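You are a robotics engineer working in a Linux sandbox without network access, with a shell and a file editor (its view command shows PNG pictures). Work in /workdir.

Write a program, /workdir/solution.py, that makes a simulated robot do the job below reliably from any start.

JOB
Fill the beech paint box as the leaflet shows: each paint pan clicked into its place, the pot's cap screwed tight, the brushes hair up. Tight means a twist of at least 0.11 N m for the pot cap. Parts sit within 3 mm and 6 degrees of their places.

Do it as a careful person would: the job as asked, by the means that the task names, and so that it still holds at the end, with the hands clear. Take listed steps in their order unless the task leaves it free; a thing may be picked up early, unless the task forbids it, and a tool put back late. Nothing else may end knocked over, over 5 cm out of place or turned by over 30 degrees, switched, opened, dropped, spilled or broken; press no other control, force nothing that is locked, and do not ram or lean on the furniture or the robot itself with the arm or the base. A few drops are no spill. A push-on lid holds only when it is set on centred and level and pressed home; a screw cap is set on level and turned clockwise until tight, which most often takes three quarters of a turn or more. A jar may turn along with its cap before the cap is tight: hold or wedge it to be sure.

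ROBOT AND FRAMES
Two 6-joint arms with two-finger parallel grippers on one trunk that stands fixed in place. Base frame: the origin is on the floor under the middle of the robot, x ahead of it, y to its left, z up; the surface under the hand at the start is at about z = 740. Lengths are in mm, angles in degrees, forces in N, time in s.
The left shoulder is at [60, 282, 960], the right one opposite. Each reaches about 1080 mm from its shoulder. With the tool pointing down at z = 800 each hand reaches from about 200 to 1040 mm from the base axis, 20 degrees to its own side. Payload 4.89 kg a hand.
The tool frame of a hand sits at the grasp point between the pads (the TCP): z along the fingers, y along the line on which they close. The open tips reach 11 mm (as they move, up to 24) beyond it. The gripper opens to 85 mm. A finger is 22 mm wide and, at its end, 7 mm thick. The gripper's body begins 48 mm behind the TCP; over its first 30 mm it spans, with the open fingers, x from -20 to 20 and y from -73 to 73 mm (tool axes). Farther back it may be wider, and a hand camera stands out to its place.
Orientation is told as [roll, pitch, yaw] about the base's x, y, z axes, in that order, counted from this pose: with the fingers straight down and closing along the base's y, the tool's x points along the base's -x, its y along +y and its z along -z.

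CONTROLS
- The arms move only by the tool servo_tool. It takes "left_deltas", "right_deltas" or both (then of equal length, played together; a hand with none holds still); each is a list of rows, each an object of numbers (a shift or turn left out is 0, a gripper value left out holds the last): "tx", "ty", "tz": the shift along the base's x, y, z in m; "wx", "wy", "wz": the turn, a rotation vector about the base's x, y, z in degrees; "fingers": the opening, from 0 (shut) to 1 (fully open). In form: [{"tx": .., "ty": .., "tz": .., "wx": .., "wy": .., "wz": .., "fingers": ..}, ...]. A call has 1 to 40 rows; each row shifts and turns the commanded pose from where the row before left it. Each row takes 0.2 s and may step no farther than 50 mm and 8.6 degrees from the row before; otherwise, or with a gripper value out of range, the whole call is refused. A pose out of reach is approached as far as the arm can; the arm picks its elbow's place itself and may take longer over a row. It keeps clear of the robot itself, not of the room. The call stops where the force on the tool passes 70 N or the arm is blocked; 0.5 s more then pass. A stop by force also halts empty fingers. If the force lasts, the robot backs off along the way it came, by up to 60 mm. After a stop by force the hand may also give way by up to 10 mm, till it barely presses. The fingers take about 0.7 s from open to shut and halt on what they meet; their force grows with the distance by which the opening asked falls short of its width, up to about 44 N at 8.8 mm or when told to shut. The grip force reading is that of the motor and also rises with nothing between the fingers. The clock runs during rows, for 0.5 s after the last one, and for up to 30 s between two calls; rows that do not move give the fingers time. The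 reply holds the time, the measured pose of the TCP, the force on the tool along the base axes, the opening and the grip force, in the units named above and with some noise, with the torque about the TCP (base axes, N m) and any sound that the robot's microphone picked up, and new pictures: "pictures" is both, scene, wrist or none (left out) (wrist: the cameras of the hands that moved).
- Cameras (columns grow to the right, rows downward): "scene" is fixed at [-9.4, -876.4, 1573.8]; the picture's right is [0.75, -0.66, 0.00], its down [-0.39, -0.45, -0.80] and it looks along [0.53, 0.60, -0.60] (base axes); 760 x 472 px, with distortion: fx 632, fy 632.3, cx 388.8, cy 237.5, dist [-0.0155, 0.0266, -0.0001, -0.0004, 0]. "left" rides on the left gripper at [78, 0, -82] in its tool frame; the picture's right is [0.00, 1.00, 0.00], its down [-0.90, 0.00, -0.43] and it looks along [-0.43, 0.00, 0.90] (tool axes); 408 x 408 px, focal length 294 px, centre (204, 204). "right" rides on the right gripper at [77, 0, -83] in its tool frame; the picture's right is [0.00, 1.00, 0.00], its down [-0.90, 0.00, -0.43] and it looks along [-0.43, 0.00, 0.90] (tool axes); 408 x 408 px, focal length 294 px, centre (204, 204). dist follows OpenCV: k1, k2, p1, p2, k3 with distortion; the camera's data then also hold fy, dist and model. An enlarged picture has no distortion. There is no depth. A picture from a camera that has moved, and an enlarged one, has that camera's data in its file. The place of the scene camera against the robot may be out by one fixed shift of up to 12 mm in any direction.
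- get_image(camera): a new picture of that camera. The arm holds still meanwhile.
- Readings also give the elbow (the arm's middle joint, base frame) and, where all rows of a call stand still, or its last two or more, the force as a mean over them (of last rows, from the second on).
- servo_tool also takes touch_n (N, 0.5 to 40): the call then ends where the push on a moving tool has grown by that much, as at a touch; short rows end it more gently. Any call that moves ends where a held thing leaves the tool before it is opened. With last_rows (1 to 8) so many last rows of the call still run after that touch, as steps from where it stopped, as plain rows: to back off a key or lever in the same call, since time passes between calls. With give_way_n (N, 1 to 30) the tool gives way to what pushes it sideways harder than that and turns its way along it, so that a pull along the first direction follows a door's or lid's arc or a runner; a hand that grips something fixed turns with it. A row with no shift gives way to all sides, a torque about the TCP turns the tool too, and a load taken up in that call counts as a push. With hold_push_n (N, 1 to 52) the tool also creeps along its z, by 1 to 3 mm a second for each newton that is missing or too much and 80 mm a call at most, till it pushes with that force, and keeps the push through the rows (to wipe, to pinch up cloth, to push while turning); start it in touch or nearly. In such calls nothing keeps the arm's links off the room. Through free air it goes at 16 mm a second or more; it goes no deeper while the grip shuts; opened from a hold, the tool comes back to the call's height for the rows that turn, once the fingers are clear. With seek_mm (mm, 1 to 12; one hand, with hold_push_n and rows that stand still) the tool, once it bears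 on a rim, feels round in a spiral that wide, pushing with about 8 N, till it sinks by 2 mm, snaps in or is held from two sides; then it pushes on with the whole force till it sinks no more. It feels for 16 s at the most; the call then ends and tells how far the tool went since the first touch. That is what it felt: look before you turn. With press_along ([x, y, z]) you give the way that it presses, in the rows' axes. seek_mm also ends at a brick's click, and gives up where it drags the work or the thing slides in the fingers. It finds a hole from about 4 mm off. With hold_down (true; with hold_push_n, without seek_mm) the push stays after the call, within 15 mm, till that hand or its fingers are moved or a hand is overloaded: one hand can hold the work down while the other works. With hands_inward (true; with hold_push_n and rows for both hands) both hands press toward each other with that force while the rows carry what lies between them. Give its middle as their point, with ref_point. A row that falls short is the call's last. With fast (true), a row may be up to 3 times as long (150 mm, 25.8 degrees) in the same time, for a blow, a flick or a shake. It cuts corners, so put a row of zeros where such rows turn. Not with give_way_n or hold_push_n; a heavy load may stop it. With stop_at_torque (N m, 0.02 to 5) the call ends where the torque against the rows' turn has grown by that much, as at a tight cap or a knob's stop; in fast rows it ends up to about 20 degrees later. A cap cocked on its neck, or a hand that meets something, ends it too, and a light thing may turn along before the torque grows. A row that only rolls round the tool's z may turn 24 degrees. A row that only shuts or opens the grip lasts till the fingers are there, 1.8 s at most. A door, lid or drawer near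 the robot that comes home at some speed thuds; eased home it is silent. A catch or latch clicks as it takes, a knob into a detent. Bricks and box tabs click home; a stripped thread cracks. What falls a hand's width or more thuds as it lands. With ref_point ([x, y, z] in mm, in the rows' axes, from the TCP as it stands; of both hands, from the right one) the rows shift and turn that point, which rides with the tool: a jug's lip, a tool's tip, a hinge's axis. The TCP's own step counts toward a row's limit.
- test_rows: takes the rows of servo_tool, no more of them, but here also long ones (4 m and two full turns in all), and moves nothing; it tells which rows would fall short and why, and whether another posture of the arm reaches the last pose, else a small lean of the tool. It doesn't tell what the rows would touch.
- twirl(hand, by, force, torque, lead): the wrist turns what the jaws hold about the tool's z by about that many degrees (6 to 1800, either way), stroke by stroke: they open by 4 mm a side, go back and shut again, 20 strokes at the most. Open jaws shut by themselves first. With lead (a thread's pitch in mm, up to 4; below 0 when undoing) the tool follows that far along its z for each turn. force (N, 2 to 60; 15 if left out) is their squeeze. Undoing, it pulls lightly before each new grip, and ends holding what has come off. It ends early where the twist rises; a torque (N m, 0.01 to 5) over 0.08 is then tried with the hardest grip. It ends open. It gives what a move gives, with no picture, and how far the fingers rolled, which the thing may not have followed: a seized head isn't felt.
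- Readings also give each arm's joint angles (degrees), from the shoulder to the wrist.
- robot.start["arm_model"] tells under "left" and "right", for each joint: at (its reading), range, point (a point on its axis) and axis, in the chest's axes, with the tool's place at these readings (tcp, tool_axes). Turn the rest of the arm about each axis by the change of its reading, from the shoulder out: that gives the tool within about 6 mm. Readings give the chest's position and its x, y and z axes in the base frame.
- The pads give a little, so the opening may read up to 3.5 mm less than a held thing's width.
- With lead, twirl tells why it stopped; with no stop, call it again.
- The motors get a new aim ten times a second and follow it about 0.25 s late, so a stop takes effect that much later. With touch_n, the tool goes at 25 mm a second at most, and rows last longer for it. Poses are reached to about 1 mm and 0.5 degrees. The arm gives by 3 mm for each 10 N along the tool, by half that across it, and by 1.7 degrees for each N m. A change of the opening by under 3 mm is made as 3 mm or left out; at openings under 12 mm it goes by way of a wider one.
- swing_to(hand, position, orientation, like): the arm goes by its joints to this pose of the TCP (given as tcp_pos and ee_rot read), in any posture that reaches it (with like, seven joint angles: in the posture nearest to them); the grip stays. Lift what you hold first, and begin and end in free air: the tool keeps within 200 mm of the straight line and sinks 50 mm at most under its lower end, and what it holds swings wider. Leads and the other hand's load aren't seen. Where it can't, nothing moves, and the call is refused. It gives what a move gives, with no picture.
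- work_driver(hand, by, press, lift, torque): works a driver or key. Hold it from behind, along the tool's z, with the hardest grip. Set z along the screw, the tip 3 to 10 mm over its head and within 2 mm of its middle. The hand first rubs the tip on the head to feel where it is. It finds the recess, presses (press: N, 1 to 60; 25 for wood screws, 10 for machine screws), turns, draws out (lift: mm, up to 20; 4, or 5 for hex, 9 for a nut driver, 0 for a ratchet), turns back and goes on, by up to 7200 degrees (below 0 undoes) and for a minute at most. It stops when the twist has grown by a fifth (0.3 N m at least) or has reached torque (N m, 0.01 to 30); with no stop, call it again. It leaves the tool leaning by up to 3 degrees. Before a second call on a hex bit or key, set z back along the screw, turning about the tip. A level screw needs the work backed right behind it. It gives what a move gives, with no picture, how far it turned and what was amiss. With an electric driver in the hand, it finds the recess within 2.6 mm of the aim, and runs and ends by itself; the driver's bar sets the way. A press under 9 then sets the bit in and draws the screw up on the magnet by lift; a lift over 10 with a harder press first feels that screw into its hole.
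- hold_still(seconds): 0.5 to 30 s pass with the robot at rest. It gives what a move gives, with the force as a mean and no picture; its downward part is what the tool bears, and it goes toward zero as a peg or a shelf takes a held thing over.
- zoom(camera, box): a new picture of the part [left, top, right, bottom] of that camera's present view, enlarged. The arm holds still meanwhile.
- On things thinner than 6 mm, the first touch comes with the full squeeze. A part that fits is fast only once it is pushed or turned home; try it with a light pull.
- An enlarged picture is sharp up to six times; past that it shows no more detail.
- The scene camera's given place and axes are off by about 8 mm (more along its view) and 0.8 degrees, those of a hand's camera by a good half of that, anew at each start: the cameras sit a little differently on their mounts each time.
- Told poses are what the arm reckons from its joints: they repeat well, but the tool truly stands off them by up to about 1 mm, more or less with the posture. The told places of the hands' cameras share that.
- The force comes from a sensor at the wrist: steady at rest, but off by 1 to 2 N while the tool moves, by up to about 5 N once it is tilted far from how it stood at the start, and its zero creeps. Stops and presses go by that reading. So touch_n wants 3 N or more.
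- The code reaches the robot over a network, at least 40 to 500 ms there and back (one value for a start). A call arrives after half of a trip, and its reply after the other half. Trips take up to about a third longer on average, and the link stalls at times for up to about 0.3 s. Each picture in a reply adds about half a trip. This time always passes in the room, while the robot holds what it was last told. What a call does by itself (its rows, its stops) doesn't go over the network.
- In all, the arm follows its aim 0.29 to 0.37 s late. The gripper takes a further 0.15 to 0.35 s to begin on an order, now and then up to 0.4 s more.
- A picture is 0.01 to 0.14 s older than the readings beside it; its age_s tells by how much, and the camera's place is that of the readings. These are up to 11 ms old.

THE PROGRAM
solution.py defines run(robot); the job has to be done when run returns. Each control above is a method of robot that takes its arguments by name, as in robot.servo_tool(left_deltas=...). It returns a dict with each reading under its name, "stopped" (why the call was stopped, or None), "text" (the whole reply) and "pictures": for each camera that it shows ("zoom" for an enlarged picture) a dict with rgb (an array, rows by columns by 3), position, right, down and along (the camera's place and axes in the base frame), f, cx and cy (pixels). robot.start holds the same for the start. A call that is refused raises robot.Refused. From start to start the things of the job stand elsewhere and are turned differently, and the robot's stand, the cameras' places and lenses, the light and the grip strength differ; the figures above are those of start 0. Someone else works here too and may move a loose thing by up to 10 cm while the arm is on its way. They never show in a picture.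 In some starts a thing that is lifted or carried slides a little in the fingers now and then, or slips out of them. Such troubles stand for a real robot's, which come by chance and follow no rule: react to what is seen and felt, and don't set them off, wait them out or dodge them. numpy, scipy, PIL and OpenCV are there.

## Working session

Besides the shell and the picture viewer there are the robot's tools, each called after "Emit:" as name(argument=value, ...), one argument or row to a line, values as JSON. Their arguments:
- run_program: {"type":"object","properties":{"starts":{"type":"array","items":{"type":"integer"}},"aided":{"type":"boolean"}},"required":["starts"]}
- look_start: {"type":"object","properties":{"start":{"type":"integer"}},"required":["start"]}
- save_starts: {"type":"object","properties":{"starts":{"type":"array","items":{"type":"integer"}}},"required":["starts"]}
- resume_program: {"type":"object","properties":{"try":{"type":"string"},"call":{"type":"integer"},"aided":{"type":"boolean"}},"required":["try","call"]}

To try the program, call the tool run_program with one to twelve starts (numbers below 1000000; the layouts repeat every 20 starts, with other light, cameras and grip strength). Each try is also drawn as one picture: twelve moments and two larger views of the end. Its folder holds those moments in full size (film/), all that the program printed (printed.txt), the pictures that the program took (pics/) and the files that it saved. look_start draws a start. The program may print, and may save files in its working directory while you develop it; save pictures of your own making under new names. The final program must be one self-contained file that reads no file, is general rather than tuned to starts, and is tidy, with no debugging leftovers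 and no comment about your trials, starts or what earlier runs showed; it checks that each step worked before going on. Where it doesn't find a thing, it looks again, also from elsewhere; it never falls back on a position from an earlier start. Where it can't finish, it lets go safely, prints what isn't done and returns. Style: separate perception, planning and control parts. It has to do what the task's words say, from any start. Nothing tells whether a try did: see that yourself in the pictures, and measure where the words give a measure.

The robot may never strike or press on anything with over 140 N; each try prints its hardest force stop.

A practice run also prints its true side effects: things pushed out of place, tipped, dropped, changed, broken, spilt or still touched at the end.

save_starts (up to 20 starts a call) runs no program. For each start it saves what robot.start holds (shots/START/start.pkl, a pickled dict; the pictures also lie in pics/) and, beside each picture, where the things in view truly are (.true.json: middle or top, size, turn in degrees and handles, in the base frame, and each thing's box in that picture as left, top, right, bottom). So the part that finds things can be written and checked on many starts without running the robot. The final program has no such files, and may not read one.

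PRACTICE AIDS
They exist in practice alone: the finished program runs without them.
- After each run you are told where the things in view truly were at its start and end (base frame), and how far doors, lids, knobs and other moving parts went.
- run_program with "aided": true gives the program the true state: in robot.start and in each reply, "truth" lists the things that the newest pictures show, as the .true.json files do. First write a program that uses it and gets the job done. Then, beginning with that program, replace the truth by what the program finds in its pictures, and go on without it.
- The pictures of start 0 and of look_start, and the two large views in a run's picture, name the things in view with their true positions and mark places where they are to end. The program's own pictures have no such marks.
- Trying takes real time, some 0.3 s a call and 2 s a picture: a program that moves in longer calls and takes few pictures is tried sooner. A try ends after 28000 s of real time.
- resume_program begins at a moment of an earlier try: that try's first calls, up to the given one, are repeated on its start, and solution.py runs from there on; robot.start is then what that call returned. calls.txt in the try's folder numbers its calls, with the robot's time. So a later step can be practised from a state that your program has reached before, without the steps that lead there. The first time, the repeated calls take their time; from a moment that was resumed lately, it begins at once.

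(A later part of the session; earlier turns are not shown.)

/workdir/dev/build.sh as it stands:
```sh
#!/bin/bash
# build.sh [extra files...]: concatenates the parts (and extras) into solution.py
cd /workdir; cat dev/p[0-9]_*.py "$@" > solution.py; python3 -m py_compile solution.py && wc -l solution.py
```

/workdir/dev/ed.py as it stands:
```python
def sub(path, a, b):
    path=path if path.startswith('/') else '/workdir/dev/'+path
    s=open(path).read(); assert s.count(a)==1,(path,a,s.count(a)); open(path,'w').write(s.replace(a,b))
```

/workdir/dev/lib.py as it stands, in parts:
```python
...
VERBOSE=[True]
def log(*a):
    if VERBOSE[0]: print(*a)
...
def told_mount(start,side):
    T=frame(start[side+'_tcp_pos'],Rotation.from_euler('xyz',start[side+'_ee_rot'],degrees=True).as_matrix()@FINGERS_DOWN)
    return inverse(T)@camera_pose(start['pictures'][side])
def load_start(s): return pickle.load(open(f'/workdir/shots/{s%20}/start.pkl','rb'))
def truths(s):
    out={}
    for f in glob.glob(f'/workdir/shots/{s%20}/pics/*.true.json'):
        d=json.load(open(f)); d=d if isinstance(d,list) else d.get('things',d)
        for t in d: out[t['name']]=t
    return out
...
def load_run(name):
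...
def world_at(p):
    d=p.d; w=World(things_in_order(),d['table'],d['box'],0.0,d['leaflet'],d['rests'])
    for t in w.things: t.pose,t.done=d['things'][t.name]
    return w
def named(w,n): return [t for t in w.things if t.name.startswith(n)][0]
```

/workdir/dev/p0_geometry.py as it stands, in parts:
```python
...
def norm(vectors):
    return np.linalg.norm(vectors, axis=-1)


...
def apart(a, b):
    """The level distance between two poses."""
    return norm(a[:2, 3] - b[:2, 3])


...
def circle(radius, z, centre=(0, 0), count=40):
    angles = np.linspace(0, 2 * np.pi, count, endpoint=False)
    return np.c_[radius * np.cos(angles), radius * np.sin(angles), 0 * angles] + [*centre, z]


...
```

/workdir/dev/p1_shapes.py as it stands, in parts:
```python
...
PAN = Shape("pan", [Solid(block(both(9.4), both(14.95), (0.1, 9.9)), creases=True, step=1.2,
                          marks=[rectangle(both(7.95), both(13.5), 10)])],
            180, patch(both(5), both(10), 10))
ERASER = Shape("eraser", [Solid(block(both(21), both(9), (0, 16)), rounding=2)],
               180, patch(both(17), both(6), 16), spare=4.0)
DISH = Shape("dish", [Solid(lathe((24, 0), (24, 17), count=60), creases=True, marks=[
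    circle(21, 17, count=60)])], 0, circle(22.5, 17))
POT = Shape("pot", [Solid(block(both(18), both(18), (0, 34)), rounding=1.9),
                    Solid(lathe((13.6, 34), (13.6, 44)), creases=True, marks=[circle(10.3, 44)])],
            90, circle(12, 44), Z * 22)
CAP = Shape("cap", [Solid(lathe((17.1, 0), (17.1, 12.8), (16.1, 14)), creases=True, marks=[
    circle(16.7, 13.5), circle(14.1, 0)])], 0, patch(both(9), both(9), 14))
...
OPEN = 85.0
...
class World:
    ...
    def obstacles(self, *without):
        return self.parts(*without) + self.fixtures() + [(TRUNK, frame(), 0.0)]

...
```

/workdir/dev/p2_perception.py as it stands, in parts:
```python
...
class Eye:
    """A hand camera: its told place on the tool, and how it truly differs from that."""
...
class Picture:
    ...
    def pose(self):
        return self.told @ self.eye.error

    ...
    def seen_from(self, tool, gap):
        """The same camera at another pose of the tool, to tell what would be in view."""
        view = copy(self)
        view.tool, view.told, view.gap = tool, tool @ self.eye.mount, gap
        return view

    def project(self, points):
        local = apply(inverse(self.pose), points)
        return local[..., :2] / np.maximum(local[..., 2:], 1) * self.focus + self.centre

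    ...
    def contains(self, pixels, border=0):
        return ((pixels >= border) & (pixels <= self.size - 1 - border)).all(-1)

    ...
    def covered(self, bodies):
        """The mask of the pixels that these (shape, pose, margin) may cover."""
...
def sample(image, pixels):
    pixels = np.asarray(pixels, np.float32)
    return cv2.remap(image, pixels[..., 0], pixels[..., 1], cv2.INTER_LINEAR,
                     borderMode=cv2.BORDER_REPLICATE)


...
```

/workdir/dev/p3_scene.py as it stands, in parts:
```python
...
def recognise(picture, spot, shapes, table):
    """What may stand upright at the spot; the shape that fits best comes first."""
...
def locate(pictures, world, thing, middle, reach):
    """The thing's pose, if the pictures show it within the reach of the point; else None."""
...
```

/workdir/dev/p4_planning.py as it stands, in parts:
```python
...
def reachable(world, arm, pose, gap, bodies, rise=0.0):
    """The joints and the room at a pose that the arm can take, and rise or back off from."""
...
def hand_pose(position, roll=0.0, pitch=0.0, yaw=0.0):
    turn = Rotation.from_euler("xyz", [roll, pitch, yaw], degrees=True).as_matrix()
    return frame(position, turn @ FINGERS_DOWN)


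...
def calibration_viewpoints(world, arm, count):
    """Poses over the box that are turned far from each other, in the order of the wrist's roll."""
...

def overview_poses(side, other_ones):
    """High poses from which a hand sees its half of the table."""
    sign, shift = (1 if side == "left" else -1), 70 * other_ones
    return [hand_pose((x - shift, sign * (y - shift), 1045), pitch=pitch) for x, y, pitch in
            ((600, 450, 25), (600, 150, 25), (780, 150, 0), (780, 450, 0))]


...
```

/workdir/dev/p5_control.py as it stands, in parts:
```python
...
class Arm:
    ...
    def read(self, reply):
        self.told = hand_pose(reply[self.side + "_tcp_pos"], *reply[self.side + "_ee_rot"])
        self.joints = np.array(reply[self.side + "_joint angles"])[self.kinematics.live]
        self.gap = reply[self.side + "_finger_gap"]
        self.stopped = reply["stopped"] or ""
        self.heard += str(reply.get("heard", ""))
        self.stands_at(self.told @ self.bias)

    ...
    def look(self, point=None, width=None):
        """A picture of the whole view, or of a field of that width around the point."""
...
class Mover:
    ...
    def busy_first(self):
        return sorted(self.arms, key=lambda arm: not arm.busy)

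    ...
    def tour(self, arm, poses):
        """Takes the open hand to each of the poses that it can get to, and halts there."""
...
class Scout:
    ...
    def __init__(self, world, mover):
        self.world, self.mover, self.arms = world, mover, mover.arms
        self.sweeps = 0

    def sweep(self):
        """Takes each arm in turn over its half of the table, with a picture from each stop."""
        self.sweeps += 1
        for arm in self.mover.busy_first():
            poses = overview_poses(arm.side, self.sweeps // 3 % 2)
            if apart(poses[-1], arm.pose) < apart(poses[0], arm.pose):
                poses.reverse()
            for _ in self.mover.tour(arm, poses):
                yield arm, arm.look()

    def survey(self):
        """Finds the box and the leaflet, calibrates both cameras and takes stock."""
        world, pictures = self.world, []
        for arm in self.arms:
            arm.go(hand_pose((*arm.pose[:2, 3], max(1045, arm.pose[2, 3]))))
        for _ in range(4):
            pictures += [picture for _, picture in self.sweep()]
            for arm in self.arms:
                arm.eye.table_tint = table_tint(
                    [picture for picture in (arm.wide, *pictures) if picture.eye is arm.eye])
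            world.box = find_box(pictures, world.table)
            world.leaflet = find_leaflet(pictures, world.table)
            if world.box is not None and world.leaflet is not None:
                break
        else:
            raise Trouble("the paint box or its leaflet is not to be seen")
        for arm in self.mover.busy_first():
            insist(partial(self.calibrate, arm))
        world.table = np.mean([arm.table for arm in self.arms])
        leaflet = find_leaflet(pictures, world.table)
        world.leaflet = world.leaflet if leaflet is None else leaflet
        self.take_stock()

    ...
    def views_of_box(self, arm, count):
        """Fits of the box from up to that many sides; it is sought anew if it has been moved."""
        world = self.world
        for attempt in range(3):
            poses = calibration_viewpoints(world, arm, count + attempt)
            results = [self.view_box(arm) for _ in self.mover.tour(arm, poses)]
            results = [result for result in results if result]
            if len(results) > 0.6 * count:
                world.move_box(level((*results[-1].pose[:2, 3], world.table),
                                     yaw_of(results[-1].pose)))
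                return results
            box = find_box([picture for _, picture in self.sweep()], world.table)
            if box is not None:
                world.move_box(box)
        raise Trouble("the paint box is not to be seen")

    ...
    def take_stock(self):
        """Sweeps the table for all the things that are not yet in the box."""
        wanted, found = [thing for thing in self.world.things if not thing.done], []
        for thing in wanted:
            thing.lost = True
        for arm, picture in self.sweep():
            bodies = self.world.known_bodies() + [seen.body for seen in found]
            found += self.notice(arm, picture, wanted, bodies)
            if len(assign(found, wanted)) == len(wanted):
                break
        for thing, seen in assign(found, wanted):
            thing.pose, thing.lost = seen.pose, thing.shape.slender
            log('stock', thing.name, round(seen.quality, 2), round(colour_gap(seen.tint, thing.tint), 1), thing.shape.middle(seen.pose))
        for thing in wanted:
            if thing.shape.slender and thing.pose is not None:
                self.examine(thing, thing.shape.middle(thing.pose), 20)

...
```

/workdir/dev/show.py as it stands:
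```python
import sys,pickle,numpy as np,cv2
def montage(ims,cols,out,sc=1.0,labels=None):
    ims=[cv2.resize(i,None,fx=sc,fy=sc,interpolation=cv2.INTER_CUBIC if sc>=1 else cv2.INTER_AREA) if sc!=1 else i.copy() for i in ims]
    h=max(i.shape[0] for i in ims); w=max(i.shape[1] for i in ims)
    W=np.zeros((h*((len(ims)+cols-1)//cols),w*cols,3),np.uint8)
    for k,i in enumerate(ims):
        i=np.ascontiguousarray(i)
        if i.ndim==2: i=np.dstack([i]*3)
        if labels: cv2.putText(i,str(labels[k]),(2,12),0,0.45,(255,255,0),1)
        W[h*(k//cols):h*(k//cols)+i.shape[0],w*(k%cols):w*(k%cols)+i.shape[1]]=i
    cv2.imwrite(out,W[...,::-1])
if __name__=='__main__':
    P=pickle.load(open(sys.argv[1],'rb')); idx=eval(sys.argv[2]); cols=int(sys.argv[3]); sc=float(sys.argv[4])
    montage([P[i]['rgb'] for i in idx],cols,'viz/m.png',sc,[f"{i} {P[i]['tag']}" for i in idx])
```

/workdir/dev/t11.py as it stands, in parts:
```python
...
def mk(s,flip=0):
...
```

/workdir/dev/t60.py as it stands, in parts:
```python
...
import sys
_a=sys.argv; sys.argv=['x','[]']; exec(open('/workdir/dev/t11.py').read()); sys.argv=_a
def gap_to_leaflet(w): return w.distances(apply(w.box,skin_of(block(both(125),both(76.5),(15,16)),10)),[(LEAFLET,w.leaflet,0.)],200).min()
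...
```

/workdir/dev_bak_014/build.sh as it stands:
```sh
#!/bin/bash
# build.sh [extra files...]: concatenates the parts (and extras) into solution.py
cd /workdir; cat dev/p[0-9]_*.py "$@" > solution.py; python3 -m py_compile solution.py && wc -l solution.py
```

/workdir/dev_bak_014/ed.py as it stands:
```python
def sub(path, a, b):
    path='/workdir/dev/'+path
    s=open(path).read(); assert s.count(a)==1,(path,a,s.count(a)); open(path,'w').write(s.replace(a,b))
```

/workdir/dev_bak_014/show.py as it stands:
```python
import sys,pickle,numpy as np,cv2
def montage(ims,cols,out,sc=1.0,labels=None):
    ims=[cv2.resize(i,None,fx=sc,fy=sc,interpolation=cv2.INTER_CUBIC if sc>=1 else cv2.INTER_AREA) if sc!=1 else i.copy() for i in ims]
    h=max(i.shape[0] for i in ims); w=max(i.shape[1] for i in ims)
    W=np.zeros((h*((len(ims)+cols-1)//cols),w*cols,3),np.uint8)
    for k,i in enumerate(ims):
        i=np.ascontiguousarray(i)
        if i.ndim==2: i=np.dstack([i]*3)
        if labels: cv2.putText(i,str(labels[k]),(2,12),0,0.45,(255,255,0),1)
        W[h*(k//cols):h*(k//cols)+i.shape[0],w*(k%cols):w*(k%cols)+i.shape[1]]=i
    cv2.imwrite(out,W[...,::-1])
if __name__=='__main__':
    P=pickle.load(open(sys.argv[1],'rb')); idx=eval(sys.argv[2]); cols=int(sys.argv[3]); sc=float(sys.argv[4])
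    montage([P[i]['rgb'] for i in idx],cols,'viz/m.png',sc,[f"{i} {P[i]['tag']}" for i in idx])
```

```bash
cd /workdir; cat > dev/t66.py <<'E'
import tracemalloc
exec(open('/workdir/dev/lib.py').read()); VERBOSE[0]=False
D,P=load_run('023_start24')
txt=open('/workdir/runs/023_start24/log.txt').read()
PK={}
def wrap(cls,n):
    f=getattr(cls,n)
    def g(*a,**k):
        c0=tracemalloc.get_traced_memory()[0]; tracemalloc.reset_peak(); t=time.process_time(); r=f(*a,**k); p=tracemalloc.get_traced_memory()[1]-c0
        e=PK.setdefault(cls.__name__+'.'+n,[0,0]); e[0]=max(e[0],p>>20); e[1]+=time.process_time()-t; return r
    setattr(cls,n,g)
for c,n in ((Solid,'distance'),(Solid,'hides'),(Clues,'sums'),(Clues,'__init__'),(Clues,'shifts')): wrap(c,n)
tracemalloc.start()
for n,name in re.findall(r' p(\d+)\] locate (\w+(?: pan| brush)?)',txt)[1:4]:
    n=int(n); ps=P[n-3:n]; w=world_at(ps[-1]); t=named(w,name)
    for x in w.things: x.lost=x.pose is None
    d=ps[-1].d; reach=round((d['width']-20)/2-t.shape.radius); PK.clear()
    locate(ps,w,t,d['point'],reach); print(name,reach,PK)
E
OMP_NUM_THREADS=1 python3 dev/t66.py
```

```text
green brush 20 {'Clues.__init__': [22, 0.100886696], 'Solid.distance': [174, 0.25688738600000094], 'Clues.shifts': [8, 0.016953809999999958], 'Solid.hides': [0, 1.8278731940000053], 'Clues.sums': [9, 0.9602502520000071]}
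teal pan 20 {'Clues.__init__': [11, 0.026412140999999778], 'Solid.distance': [23, 0.06458880299999947], 'Clues.shifts': [13, 0.03249015800000166], 'Clues.sums': [16, 2.5009539860000043], 'Solid.hides': [0, 0.5182468399999536]}
beige pan 105 {'Clues.__init__': [22, 0.06420269299999859], 'Solid.distance': [4, 0.2473471939999463], 'Clues.shifts': [2, 0.10797474500001414], 'Clues.sums': [5, 7.93378722899987], 'Solid.hides': [0, 1.0159620269996879]}
```

```bash
cd /workdir; cat > dev/t67.py <<'E'
exec(open('/workdir/dev/lib.py').read())
D,P=load_run('023_start24'); ims=[]
target=np.array([640,-3,745.])
for i in range(40,76):
    p=P[i]; u=p.project(target)
    if p.contains(u) and p.d['tag']=='':
        print(i,p.d['side'],p.d['width'],u.round(),p.d['point'])
        im=p.rgb.astype(np.uint8).copy(); cv2.circle(im,tuple(u.round().astype(int).tolist()),30,(255,0,0),1); ims.append(im)
        if p.d['width']==100 and norm(p.d['point']-target)<20:
            for s in recognise(p,p.d['point'],[PAN,ERASER,DISH,POT,CAP],740): print('   ',s.shape.kind,round(s.quality,2),s.tint,s.pose[:3,3])
cv2.imwrite('/workdir/viz/m.png',np.hstack(ims[:4])[...,::-1])
E
OMP_NUM_THREADS=1 python3 dev/t67.py; ls runs/023_start11/pics | sed -n '125,135p'; ls runs/023_start11/pics | wc -l
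```

```text
48 left None [ 93. 257.] None
53 left None [59.  3.] None
63 right None [313. 255.] None
117_zoom.json
117_zoom.png
119_zoom.json
119_zoom.png
123_zoom.json
123_zoom.png
125_zoom.json
125_zoom.png
128_zoom.json
128_zoom.png
130_zoom.json
248
```

View /workdir/viz/m.png

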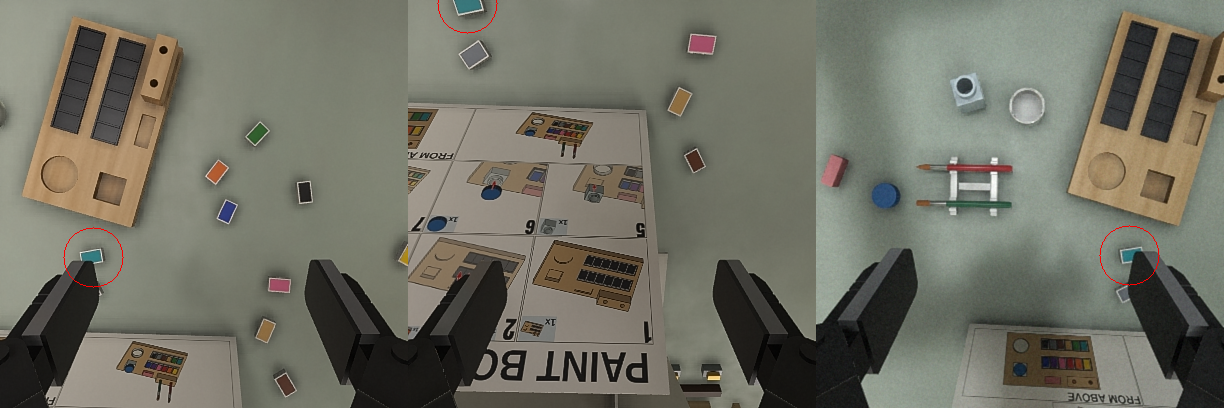

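```bash
cd /workdir; cat > dev/t68.py <<'E'
exec(open('/workdir/dev/lib.py').read())
st=load_start(0)
xs,ys=np.arange(200,1100,5.),np.arange(-800,800,5.)
grid=np.stack(np.broadcast_arrays(xs[:,None],ys,745.),-1); ims=[]
tot=0
for other in (0,1):
    n=0
    for side in ('left','right'):
        eye=Eye(told_mount(st,side)); eye.doubt=1.5; p0=Picture(st['pictures'][side],eye,85)
        for pose in overview_poses(side,other):
            p=p0.seen_from(pose,85); clear=np.float32(~p.covered([p.hand])); px=p.project(grid)
            ok=np.uint8(p.contains(px,2)*sample(clear,px)>.99); n=n+cv2.erode(ok,cv2.getStructuringElement(cv2.MORPH_ELLIPSE,(13,13)))
    ims.append(n); tot=tot+n
out=[]
for n in ims+[tot]:
    im=np.repeat(np.uint8(np.clip(n,0,3)*80)[...,None],3,-1); im=cv2.resize(im,None,fx=2,fy=2,interpolation=cv2.INTER_NEAREST)
    for s in range(20):
        for k,t in truths(s).items():
            c=t['centre']; cv2.circle(im,(int((c[1]+800)/2.5),int((c[0]-200)/2.5)),1,(0,0,255),-1)
    out.append(im)
cv2.imwrite('/workdir/viz/m.png',np.vstack(out))
print(truths(13)['pot cap']['centre'])
E
OMP_NUM_THREADS=1 python3 dev/t68.py
```

```text
Traceback (most recent call last):
  File "/workdir/dev/t68.py", line 22, in <module>
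    print(truths(13)['pot cap']['centre'])
          ~~~~~~~~~~^^^^^^^^^^^
KeyError: 'pot cap'
```

View /workdir/viz/m.png

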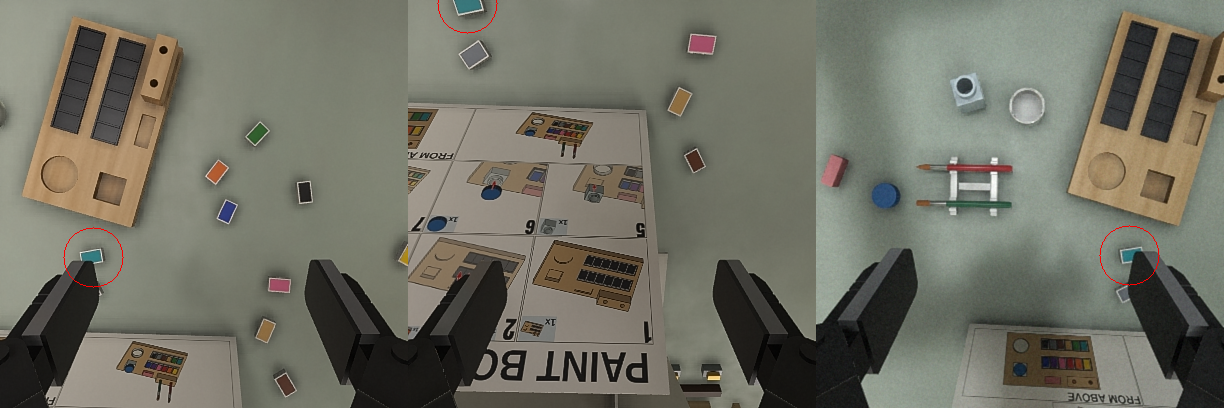

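```bash
cd /workdir; cat > dev/t68.py <<'E'
import sys
_a=sys.argv; sys.argv=['x','[]']; exec(open('/workdir/dev/t11.py').read()); sys.argv=_a
st=load_start(0)
xs,ys=np.arange(200,1100,5.),np.arange(-800,800,5.)
grid=np.stack(np.broadcast_arrays(xs[:,None],ys,745.),-1); ims=[]
tot=0
R=eval(sys.argv[1])
def poses(side,r): 
    sg=1 if side=='left' else -1
    return [hand_pose((x,sg*y,1045),pitch=p) for x,y,p in r]
for r in R:
    n=0
    for side in ('left','right'):
        eye=Eye(told_mount(st,side)); eye.doubt=1.5; p0=Picture(st['pictures'][side],eye,85)
        for pose in poses(side,r):
            p=p0.seen_from(pose,85); clear=np.float32(~p.covered([p.hand])); px=p.project(grid)
            ok=np.uint8(p.contains(px,2)*sample(clear,px)>.99); n=n+cv2.erode(ok,cv2.getStructuringElement(cv2.MORPH_ELLIPSE,(13,13)))
    ims.append(n); tot=tot+n
out=[]
for n in ims+[tot]:
    im=np.repeat(np.uint8(np.clip(n,0,3)*80)[...,None],3,-1); im=cv2.resize(im,None,fx=2,fy=2,interpolation=cv2.INTER_NEAREST)
    for s in range(20):
        for k,t in truths(s).items():
            c=t['centre']; cv2.circle(im,(int((c[1]+800)/2.5),int((c[0]-200)/2.5)),1,(0,0,255),-1)
    out.append(im)
cv2.imwrite('/workdir/viz/m.png',np.vstack(out))
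for s in range(0,20):
    w,arms=mk(s); bad=[]
    for a in arms:
        for r in R:
            for pose,d in zip(poses(a.side,r),r):
                f=reachable(w,a,pose,OPEN,w.obstacles())
                if not f or f[1]<10: bad.append((a.side[0],d,f and round(f[1])))
    if bad: print(s,bad)
E
OMP_NUM_THREADS=1 python3 dev/t68.py "[[(580,450,25),(580,150,25),(680,150,0),(680,450,0)],[(510,560,25),(510,250,25),(510,40,25),(780,40,0),(780,300,0),(720,560,0)]]"
```

```text
(no output)
```

View /workdir/viz/m.png

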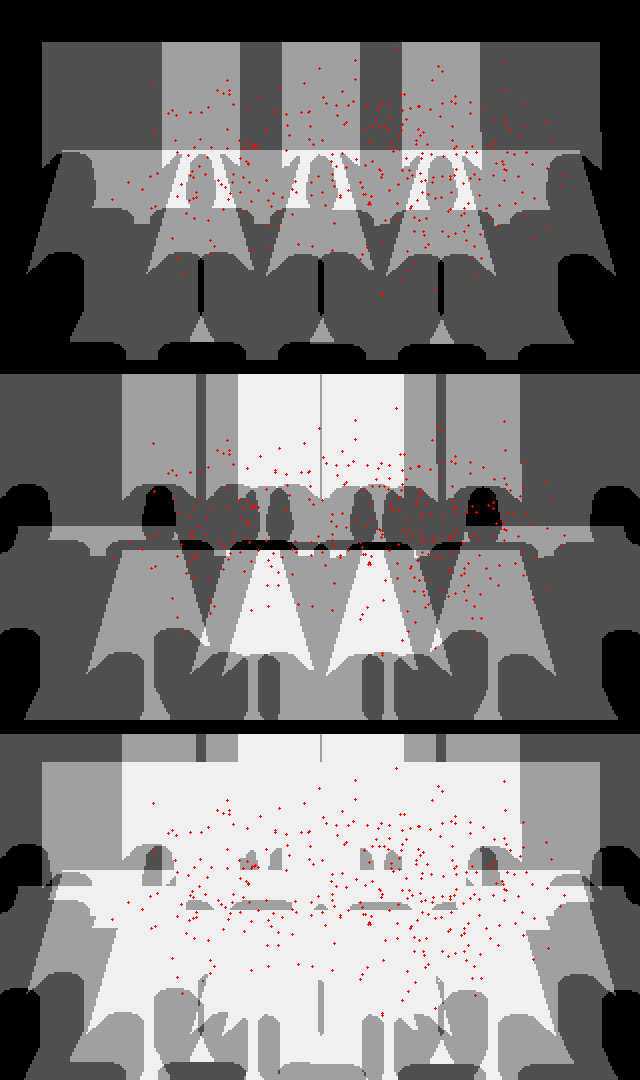

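```bash
cd /workdir; grep -h "stock cap" runs/*start13/log.txt | head -2; cat > dev/e.py <<'E'
exec(open('dev/ed.py').read())
sub('p4_planning.py','''def overview_poses(side, other_ones):
    """High poses from which a hand sees its half of the table."""
    sign, shift = (1 if side == "left" else -1), 70 * other_ones
    return [hand_pose((x - shift, sign * (y - shift), 1045), pitch=pitch) for x, y, pitch in
            ((600, 450, 25), (600, 150, 25), (780, 150, 0), (780, 450, 0))]
''','''USUAL_STOPS = ((590, 450, 25), (590, 150, 25), (690, 150, 0), (690, 450, 0))
OTHER_STOPS = ((510, 560, 25), (510, 250, 25), (510, 40, 25),
               (780, 40, 0), (780, 300, 0), (720, 560, 0))


def overview_poses(side, stops):
    """High poses, given as x, y and pitch, from which a hand sees its half of the table."""
    sign = 1 if side == "left" else -1
    return [hand_pose((x, sign * y, 1045), pitch=pitch) for x, y, pitch in stops]
''')
sub('p5_control.py','''        self.sweeps = 0

    def sweep(self):
        """Takes each arm in turn over its half of the table, with a picture from each stop."""
        self.sweeps += 1
        for arm in self.mover.busy_first():
            poses = overview_poses(arm.side, self.sweeps // 3 % 2)
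            if apart(poses[-1], arm.pose) < apart(poses[0], arm.pose):
                poses.reverse()
            for _ in self.mover.tour(arm, poses):
                yield arm, arm.look()
''','''
    def sweep(self, *rounds):
        """Takes each arm in turn over its half of the table, with a picture from each stop."""
        for stops in rounds:
            for arm in self.mover.busy_first():
                poses = overview_poses(arm.side, stops)
                if apart(poses[-1], arm.pose) < apart(poses[0], arm.pose):
                    poses.reverse()
                for _ in self.mover.tour(arm, poses):
                    yield arm, arm.look()
''')
sub('p5_control.py','''        for _ in range(4):
            pictures += [picture for _, picture in self.sweep()]
''','''        for stops in (USUAL_STOPS, OTHER_STOPS):
            pictures += [picture for _, picture in self.sweep(stops)]
''')
sub('p5_control.py','''        for attempt in range(3):
            poses = calibration_viewpoints(world, arm, count + attempt)
''','''        for attempt, stops in enumerate((USUAL_STOPS, OTHER_STOPS, USUAL_STOPS)):
            poses = calibration_viewpoints(world, arm, count + attempt)
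''')
sub('p5_control.py','''self.sweep()], world.table)''','''self.sweep(stops)], world.table)''')
sub('p5_control.py','''        for arm, picture in self.sweep():
            bodies =''','''        for arm, picture in self.sweep(USUAL_STOPS, OTHER_STOPS):
            bodies =''')
sub('p5_control.py','''        for arm, picture in self.sweep():
            for spot, size''','''        for arm, picture in self.sweep(USUAL_STOPS, OTHER_STOPS):
            for spot, size''')
E
python3 dev/e.py; sed -n 1,34p runs/023_start11/log.txt | cut -c1-150; grep -E "find_|after touch" runs/023_start{18,26,33}/log.txt | cut -c1-150
```

```text
[133s p67] stock cap 0.74 0.2 [ 572.92 -523.03  747.56]
[31s p8] find_box 0.65 [604. 130. 740.   0.   0. -85.]
[31s p8] find_leaflet 0.71 [752.  166.  740.    0.    0.    0.5]
[37s p11] view_box 0.97 [-4.79 -1.22  8.92  0.5   0.19  0.63]
[42s p14] view_box 0.97 [ 1.14 -2.95  8.34  0.02 -0.45  0.31]
[46s p17] view_box 0.99 [ 4.48 -1.66  6.91 -0.21 -0.14  0.77]
[50s p20] view_box 0.98 [-4.65 -7.3   5.67 -0.43  0.28  0.53]
[55s p23] view_box 0.97 [-1.22 -2.51  9.31  0.13  0.63  0.62]
[55s p23] calibrated right 0.5 [604.05 132.05 739.28   0.15   0.05 -84.63] [ 1.8  -1.36  8.86 -0.32  0.37  0.26]
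[63s p25] after touch 0.99 945 [ 0.2   0.27  0.46  0.28  0.21 -0.02]
[63s p25] touched 739.5784923110987 [603.99 132.02 739.5    0.15   0.05 -84.63] [ 1.78 -1.35  8.61 -0.32  0.37  0.26] middle 0.16342832317933287
[72s p28] view_box 0.95 [-1.47 -4.53 -3.83 -0.01 -0.23  0.42]
[76s p31] view_box 0.91 [-4.56 -1.12 -4.08  0.09 -0.14  0.28]
[81s p34] view_box 0.89 [ 3.15 -0.03 -4.16 -0.04 -0.22  0.34]
[86s p37] view_box 0.96 [ 2.32 -0.04 -4.36 -0.01 -0.11  0.37]
[91s p40] view_box 0.85 [-2.21  4.19 -3.87  0.12  0.11  0.42]
[91s p40] calibrated left 0.8 [603.4  133.07 740.22   0.06  -0.07 -84.27] [ 1.91  1.91 -5.15  0.04  0.03 -0.02]
[100s p42] after touch 0.06 723 [-0.34  0.96 -1.43  0.04  0.05  0.21]
[108s p45] view_box 0.52 [ 19.87 -32.46  -5.89   0.57   2.61   3.7 ]
[112s p48] view_box 0.91 [ 19.96 -36.5   -0.25  -0.03   0.09   2.13]
[116s p51] view_box 0.92 [ 20.7  -36.17  -0.27  -0.02  -0.1    2.18]
[120s p54] view_box 0.55 [ 15.42 -34.63   3.55   0.66  -1.02   2.74]
[125s p57] view_box 0.26 [ -0.19 -35.19 -27.37   0.16  -1.26   2.63]
[153s p65] find_box 0.72 [572. 110. 740.   0.   0. -80.]
[162s p68] view_box 0.89 [ 0.53 -2.53  0.29 -0.01 -0.13 -2.24]
[166s p71] view_box 0.94 [ 0.38 -2.75  0.46  0.02 -0.11 -2.05]
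[170s p74] view_box 0.95 [ 0.39 -2.63  0.5   0.16  0.04 -2.22]
[175s p77] view_box 0.96 [ 0.88 -2.44  0.09  0.06 -0.14 -2.17]
[179s p80] view_box 0.92 [ 0.68 -2.9   0.45 -0.07 -0.03 -2.11]
[183s p83] view_box 0.96 [ 0.94 -2.84  0.08 -0.14 -0.11 -2.24]
[183s p83] calibrated left 0.6 [569.43 109.   740.45  -0.04  -0.06 -82.17] [ 2.26  2.09 -5.89  0.05 -0.04 -0.  ]
[193s p85] after touch 0.99 781 [0.07 0.26 0.52 0.03 0.19 0.05]
[193s p85] touched 739.9684206933965 [569.46 108.97 740.14  -0.03  -0.06 -82.17] [ 2.27  2.12 -5.56  0.05 -0.04  0.  ] middle 0.1248886000903457
[193s p85] find_leaflet 0.75 [752.   170.   739.82   0.     0.     0.5 ]
[231s p110] stock orange pan 0.73 0.3 [770.75 572.42 745.33]
runs/023_start18/log.txt:[32s p8] find_box 0.62 [640.  34. 740.  -0.  -0. -90.]
runs/023_start18/log.txt:[32s p8] find_leaflet 0.72 [808.   22.  740.    0.    0.   -2.5]
runs/023_start18/log.txt:[73s p25] after touch 0.99 927 [-0.36  0.38  0.16  0.25 -0.08  0.01]
runs/023_start18/log.txt:[119s p42] after touch 0.08 761 [-0.08 -1.78  1.71  0.03 -0.07  0.19]
runs/023_start18/log.txt:[182s p65] find_box 0.7 [648.  78. 740.  -0.  -0. -90.]
runs/023_start18/log.txt:[229s p85] after touch 0.99 762 [-0.41  0.15  0.4   0.04  0.31  0.03]
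runs/023_start18/log.txt:[229s p85] find_leaflet 0.76 [808.    18.   739.62   0.     0.    -1.  ]
runs/023_start26/log.txt:[27s p8] find_box 0.64 [428.  54. 740.   0.   0. 180.]
runs/023_start26/log.txt:[27s p8] find_leaflet 0.7 [744.  134.  740.    0.    0.    0.5]
runs/023_start26/log.txt:[59s p25] after touch 0.11 933 [ 0.18  1.37 -0.6  -0.03 -0.01 -0.59]
runs/023_start26/log.txt:[106s p48] find_box 0.63 [500.  50. 740.   0.   0. 180.]
runs/023_start26/log.txt:[141s p68] after touch 0.99 942 [-0.03  0.23 -0.18  0.09 -0.14  0.  ]
runs/023_start26/log.txt:[177s p85] after touch 0.99 1009 [ 0.25 -0.03  0.37 -0.22  0.11  0.01]
runs/023_start26/log.txt:[177s p85] find_leaflet 0.74 [748.   138.   740.02   0.     0.     0.5 ]
runs/023_start33/log.txt:[25s p8] find_box 0.71 [672. -74. 740.   0.   0. -80.]
runs/023_start33/log.txt:[25s p8] find_leaflet 0.69 [856.  -98.  740.    0.    0.    0.5]
runs/023_start33/log.txt:[53s p25] after touch 0.24 976 [-0.14 -0.64  0.66 -0.23  0.11 -0.07]
runs/023_start33/log.txt:[95s p48] find_box 0.66 [ 624. -102.  740.    0.    0.  -75.]
runs/023_start33/log.txt:[127s p68] after touch 0.98 981 [ 0.34  0.21 -0.01  0.09 -0.02 -0.04]
runs/023_start33/log.txt:[156s p85] after touch 0.99 779 [0.28 0.07 0.67 0.05 0.16 0.02]
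runs/023_start33/log.txt:[156s p85] find_leaflet 0.73 [856.   -94.   739.74   0.     0.     0.5 ]
```

```bash
cd /workdir; dev/build.sh dev/debug.py
```

```text
2561 solution.py
```

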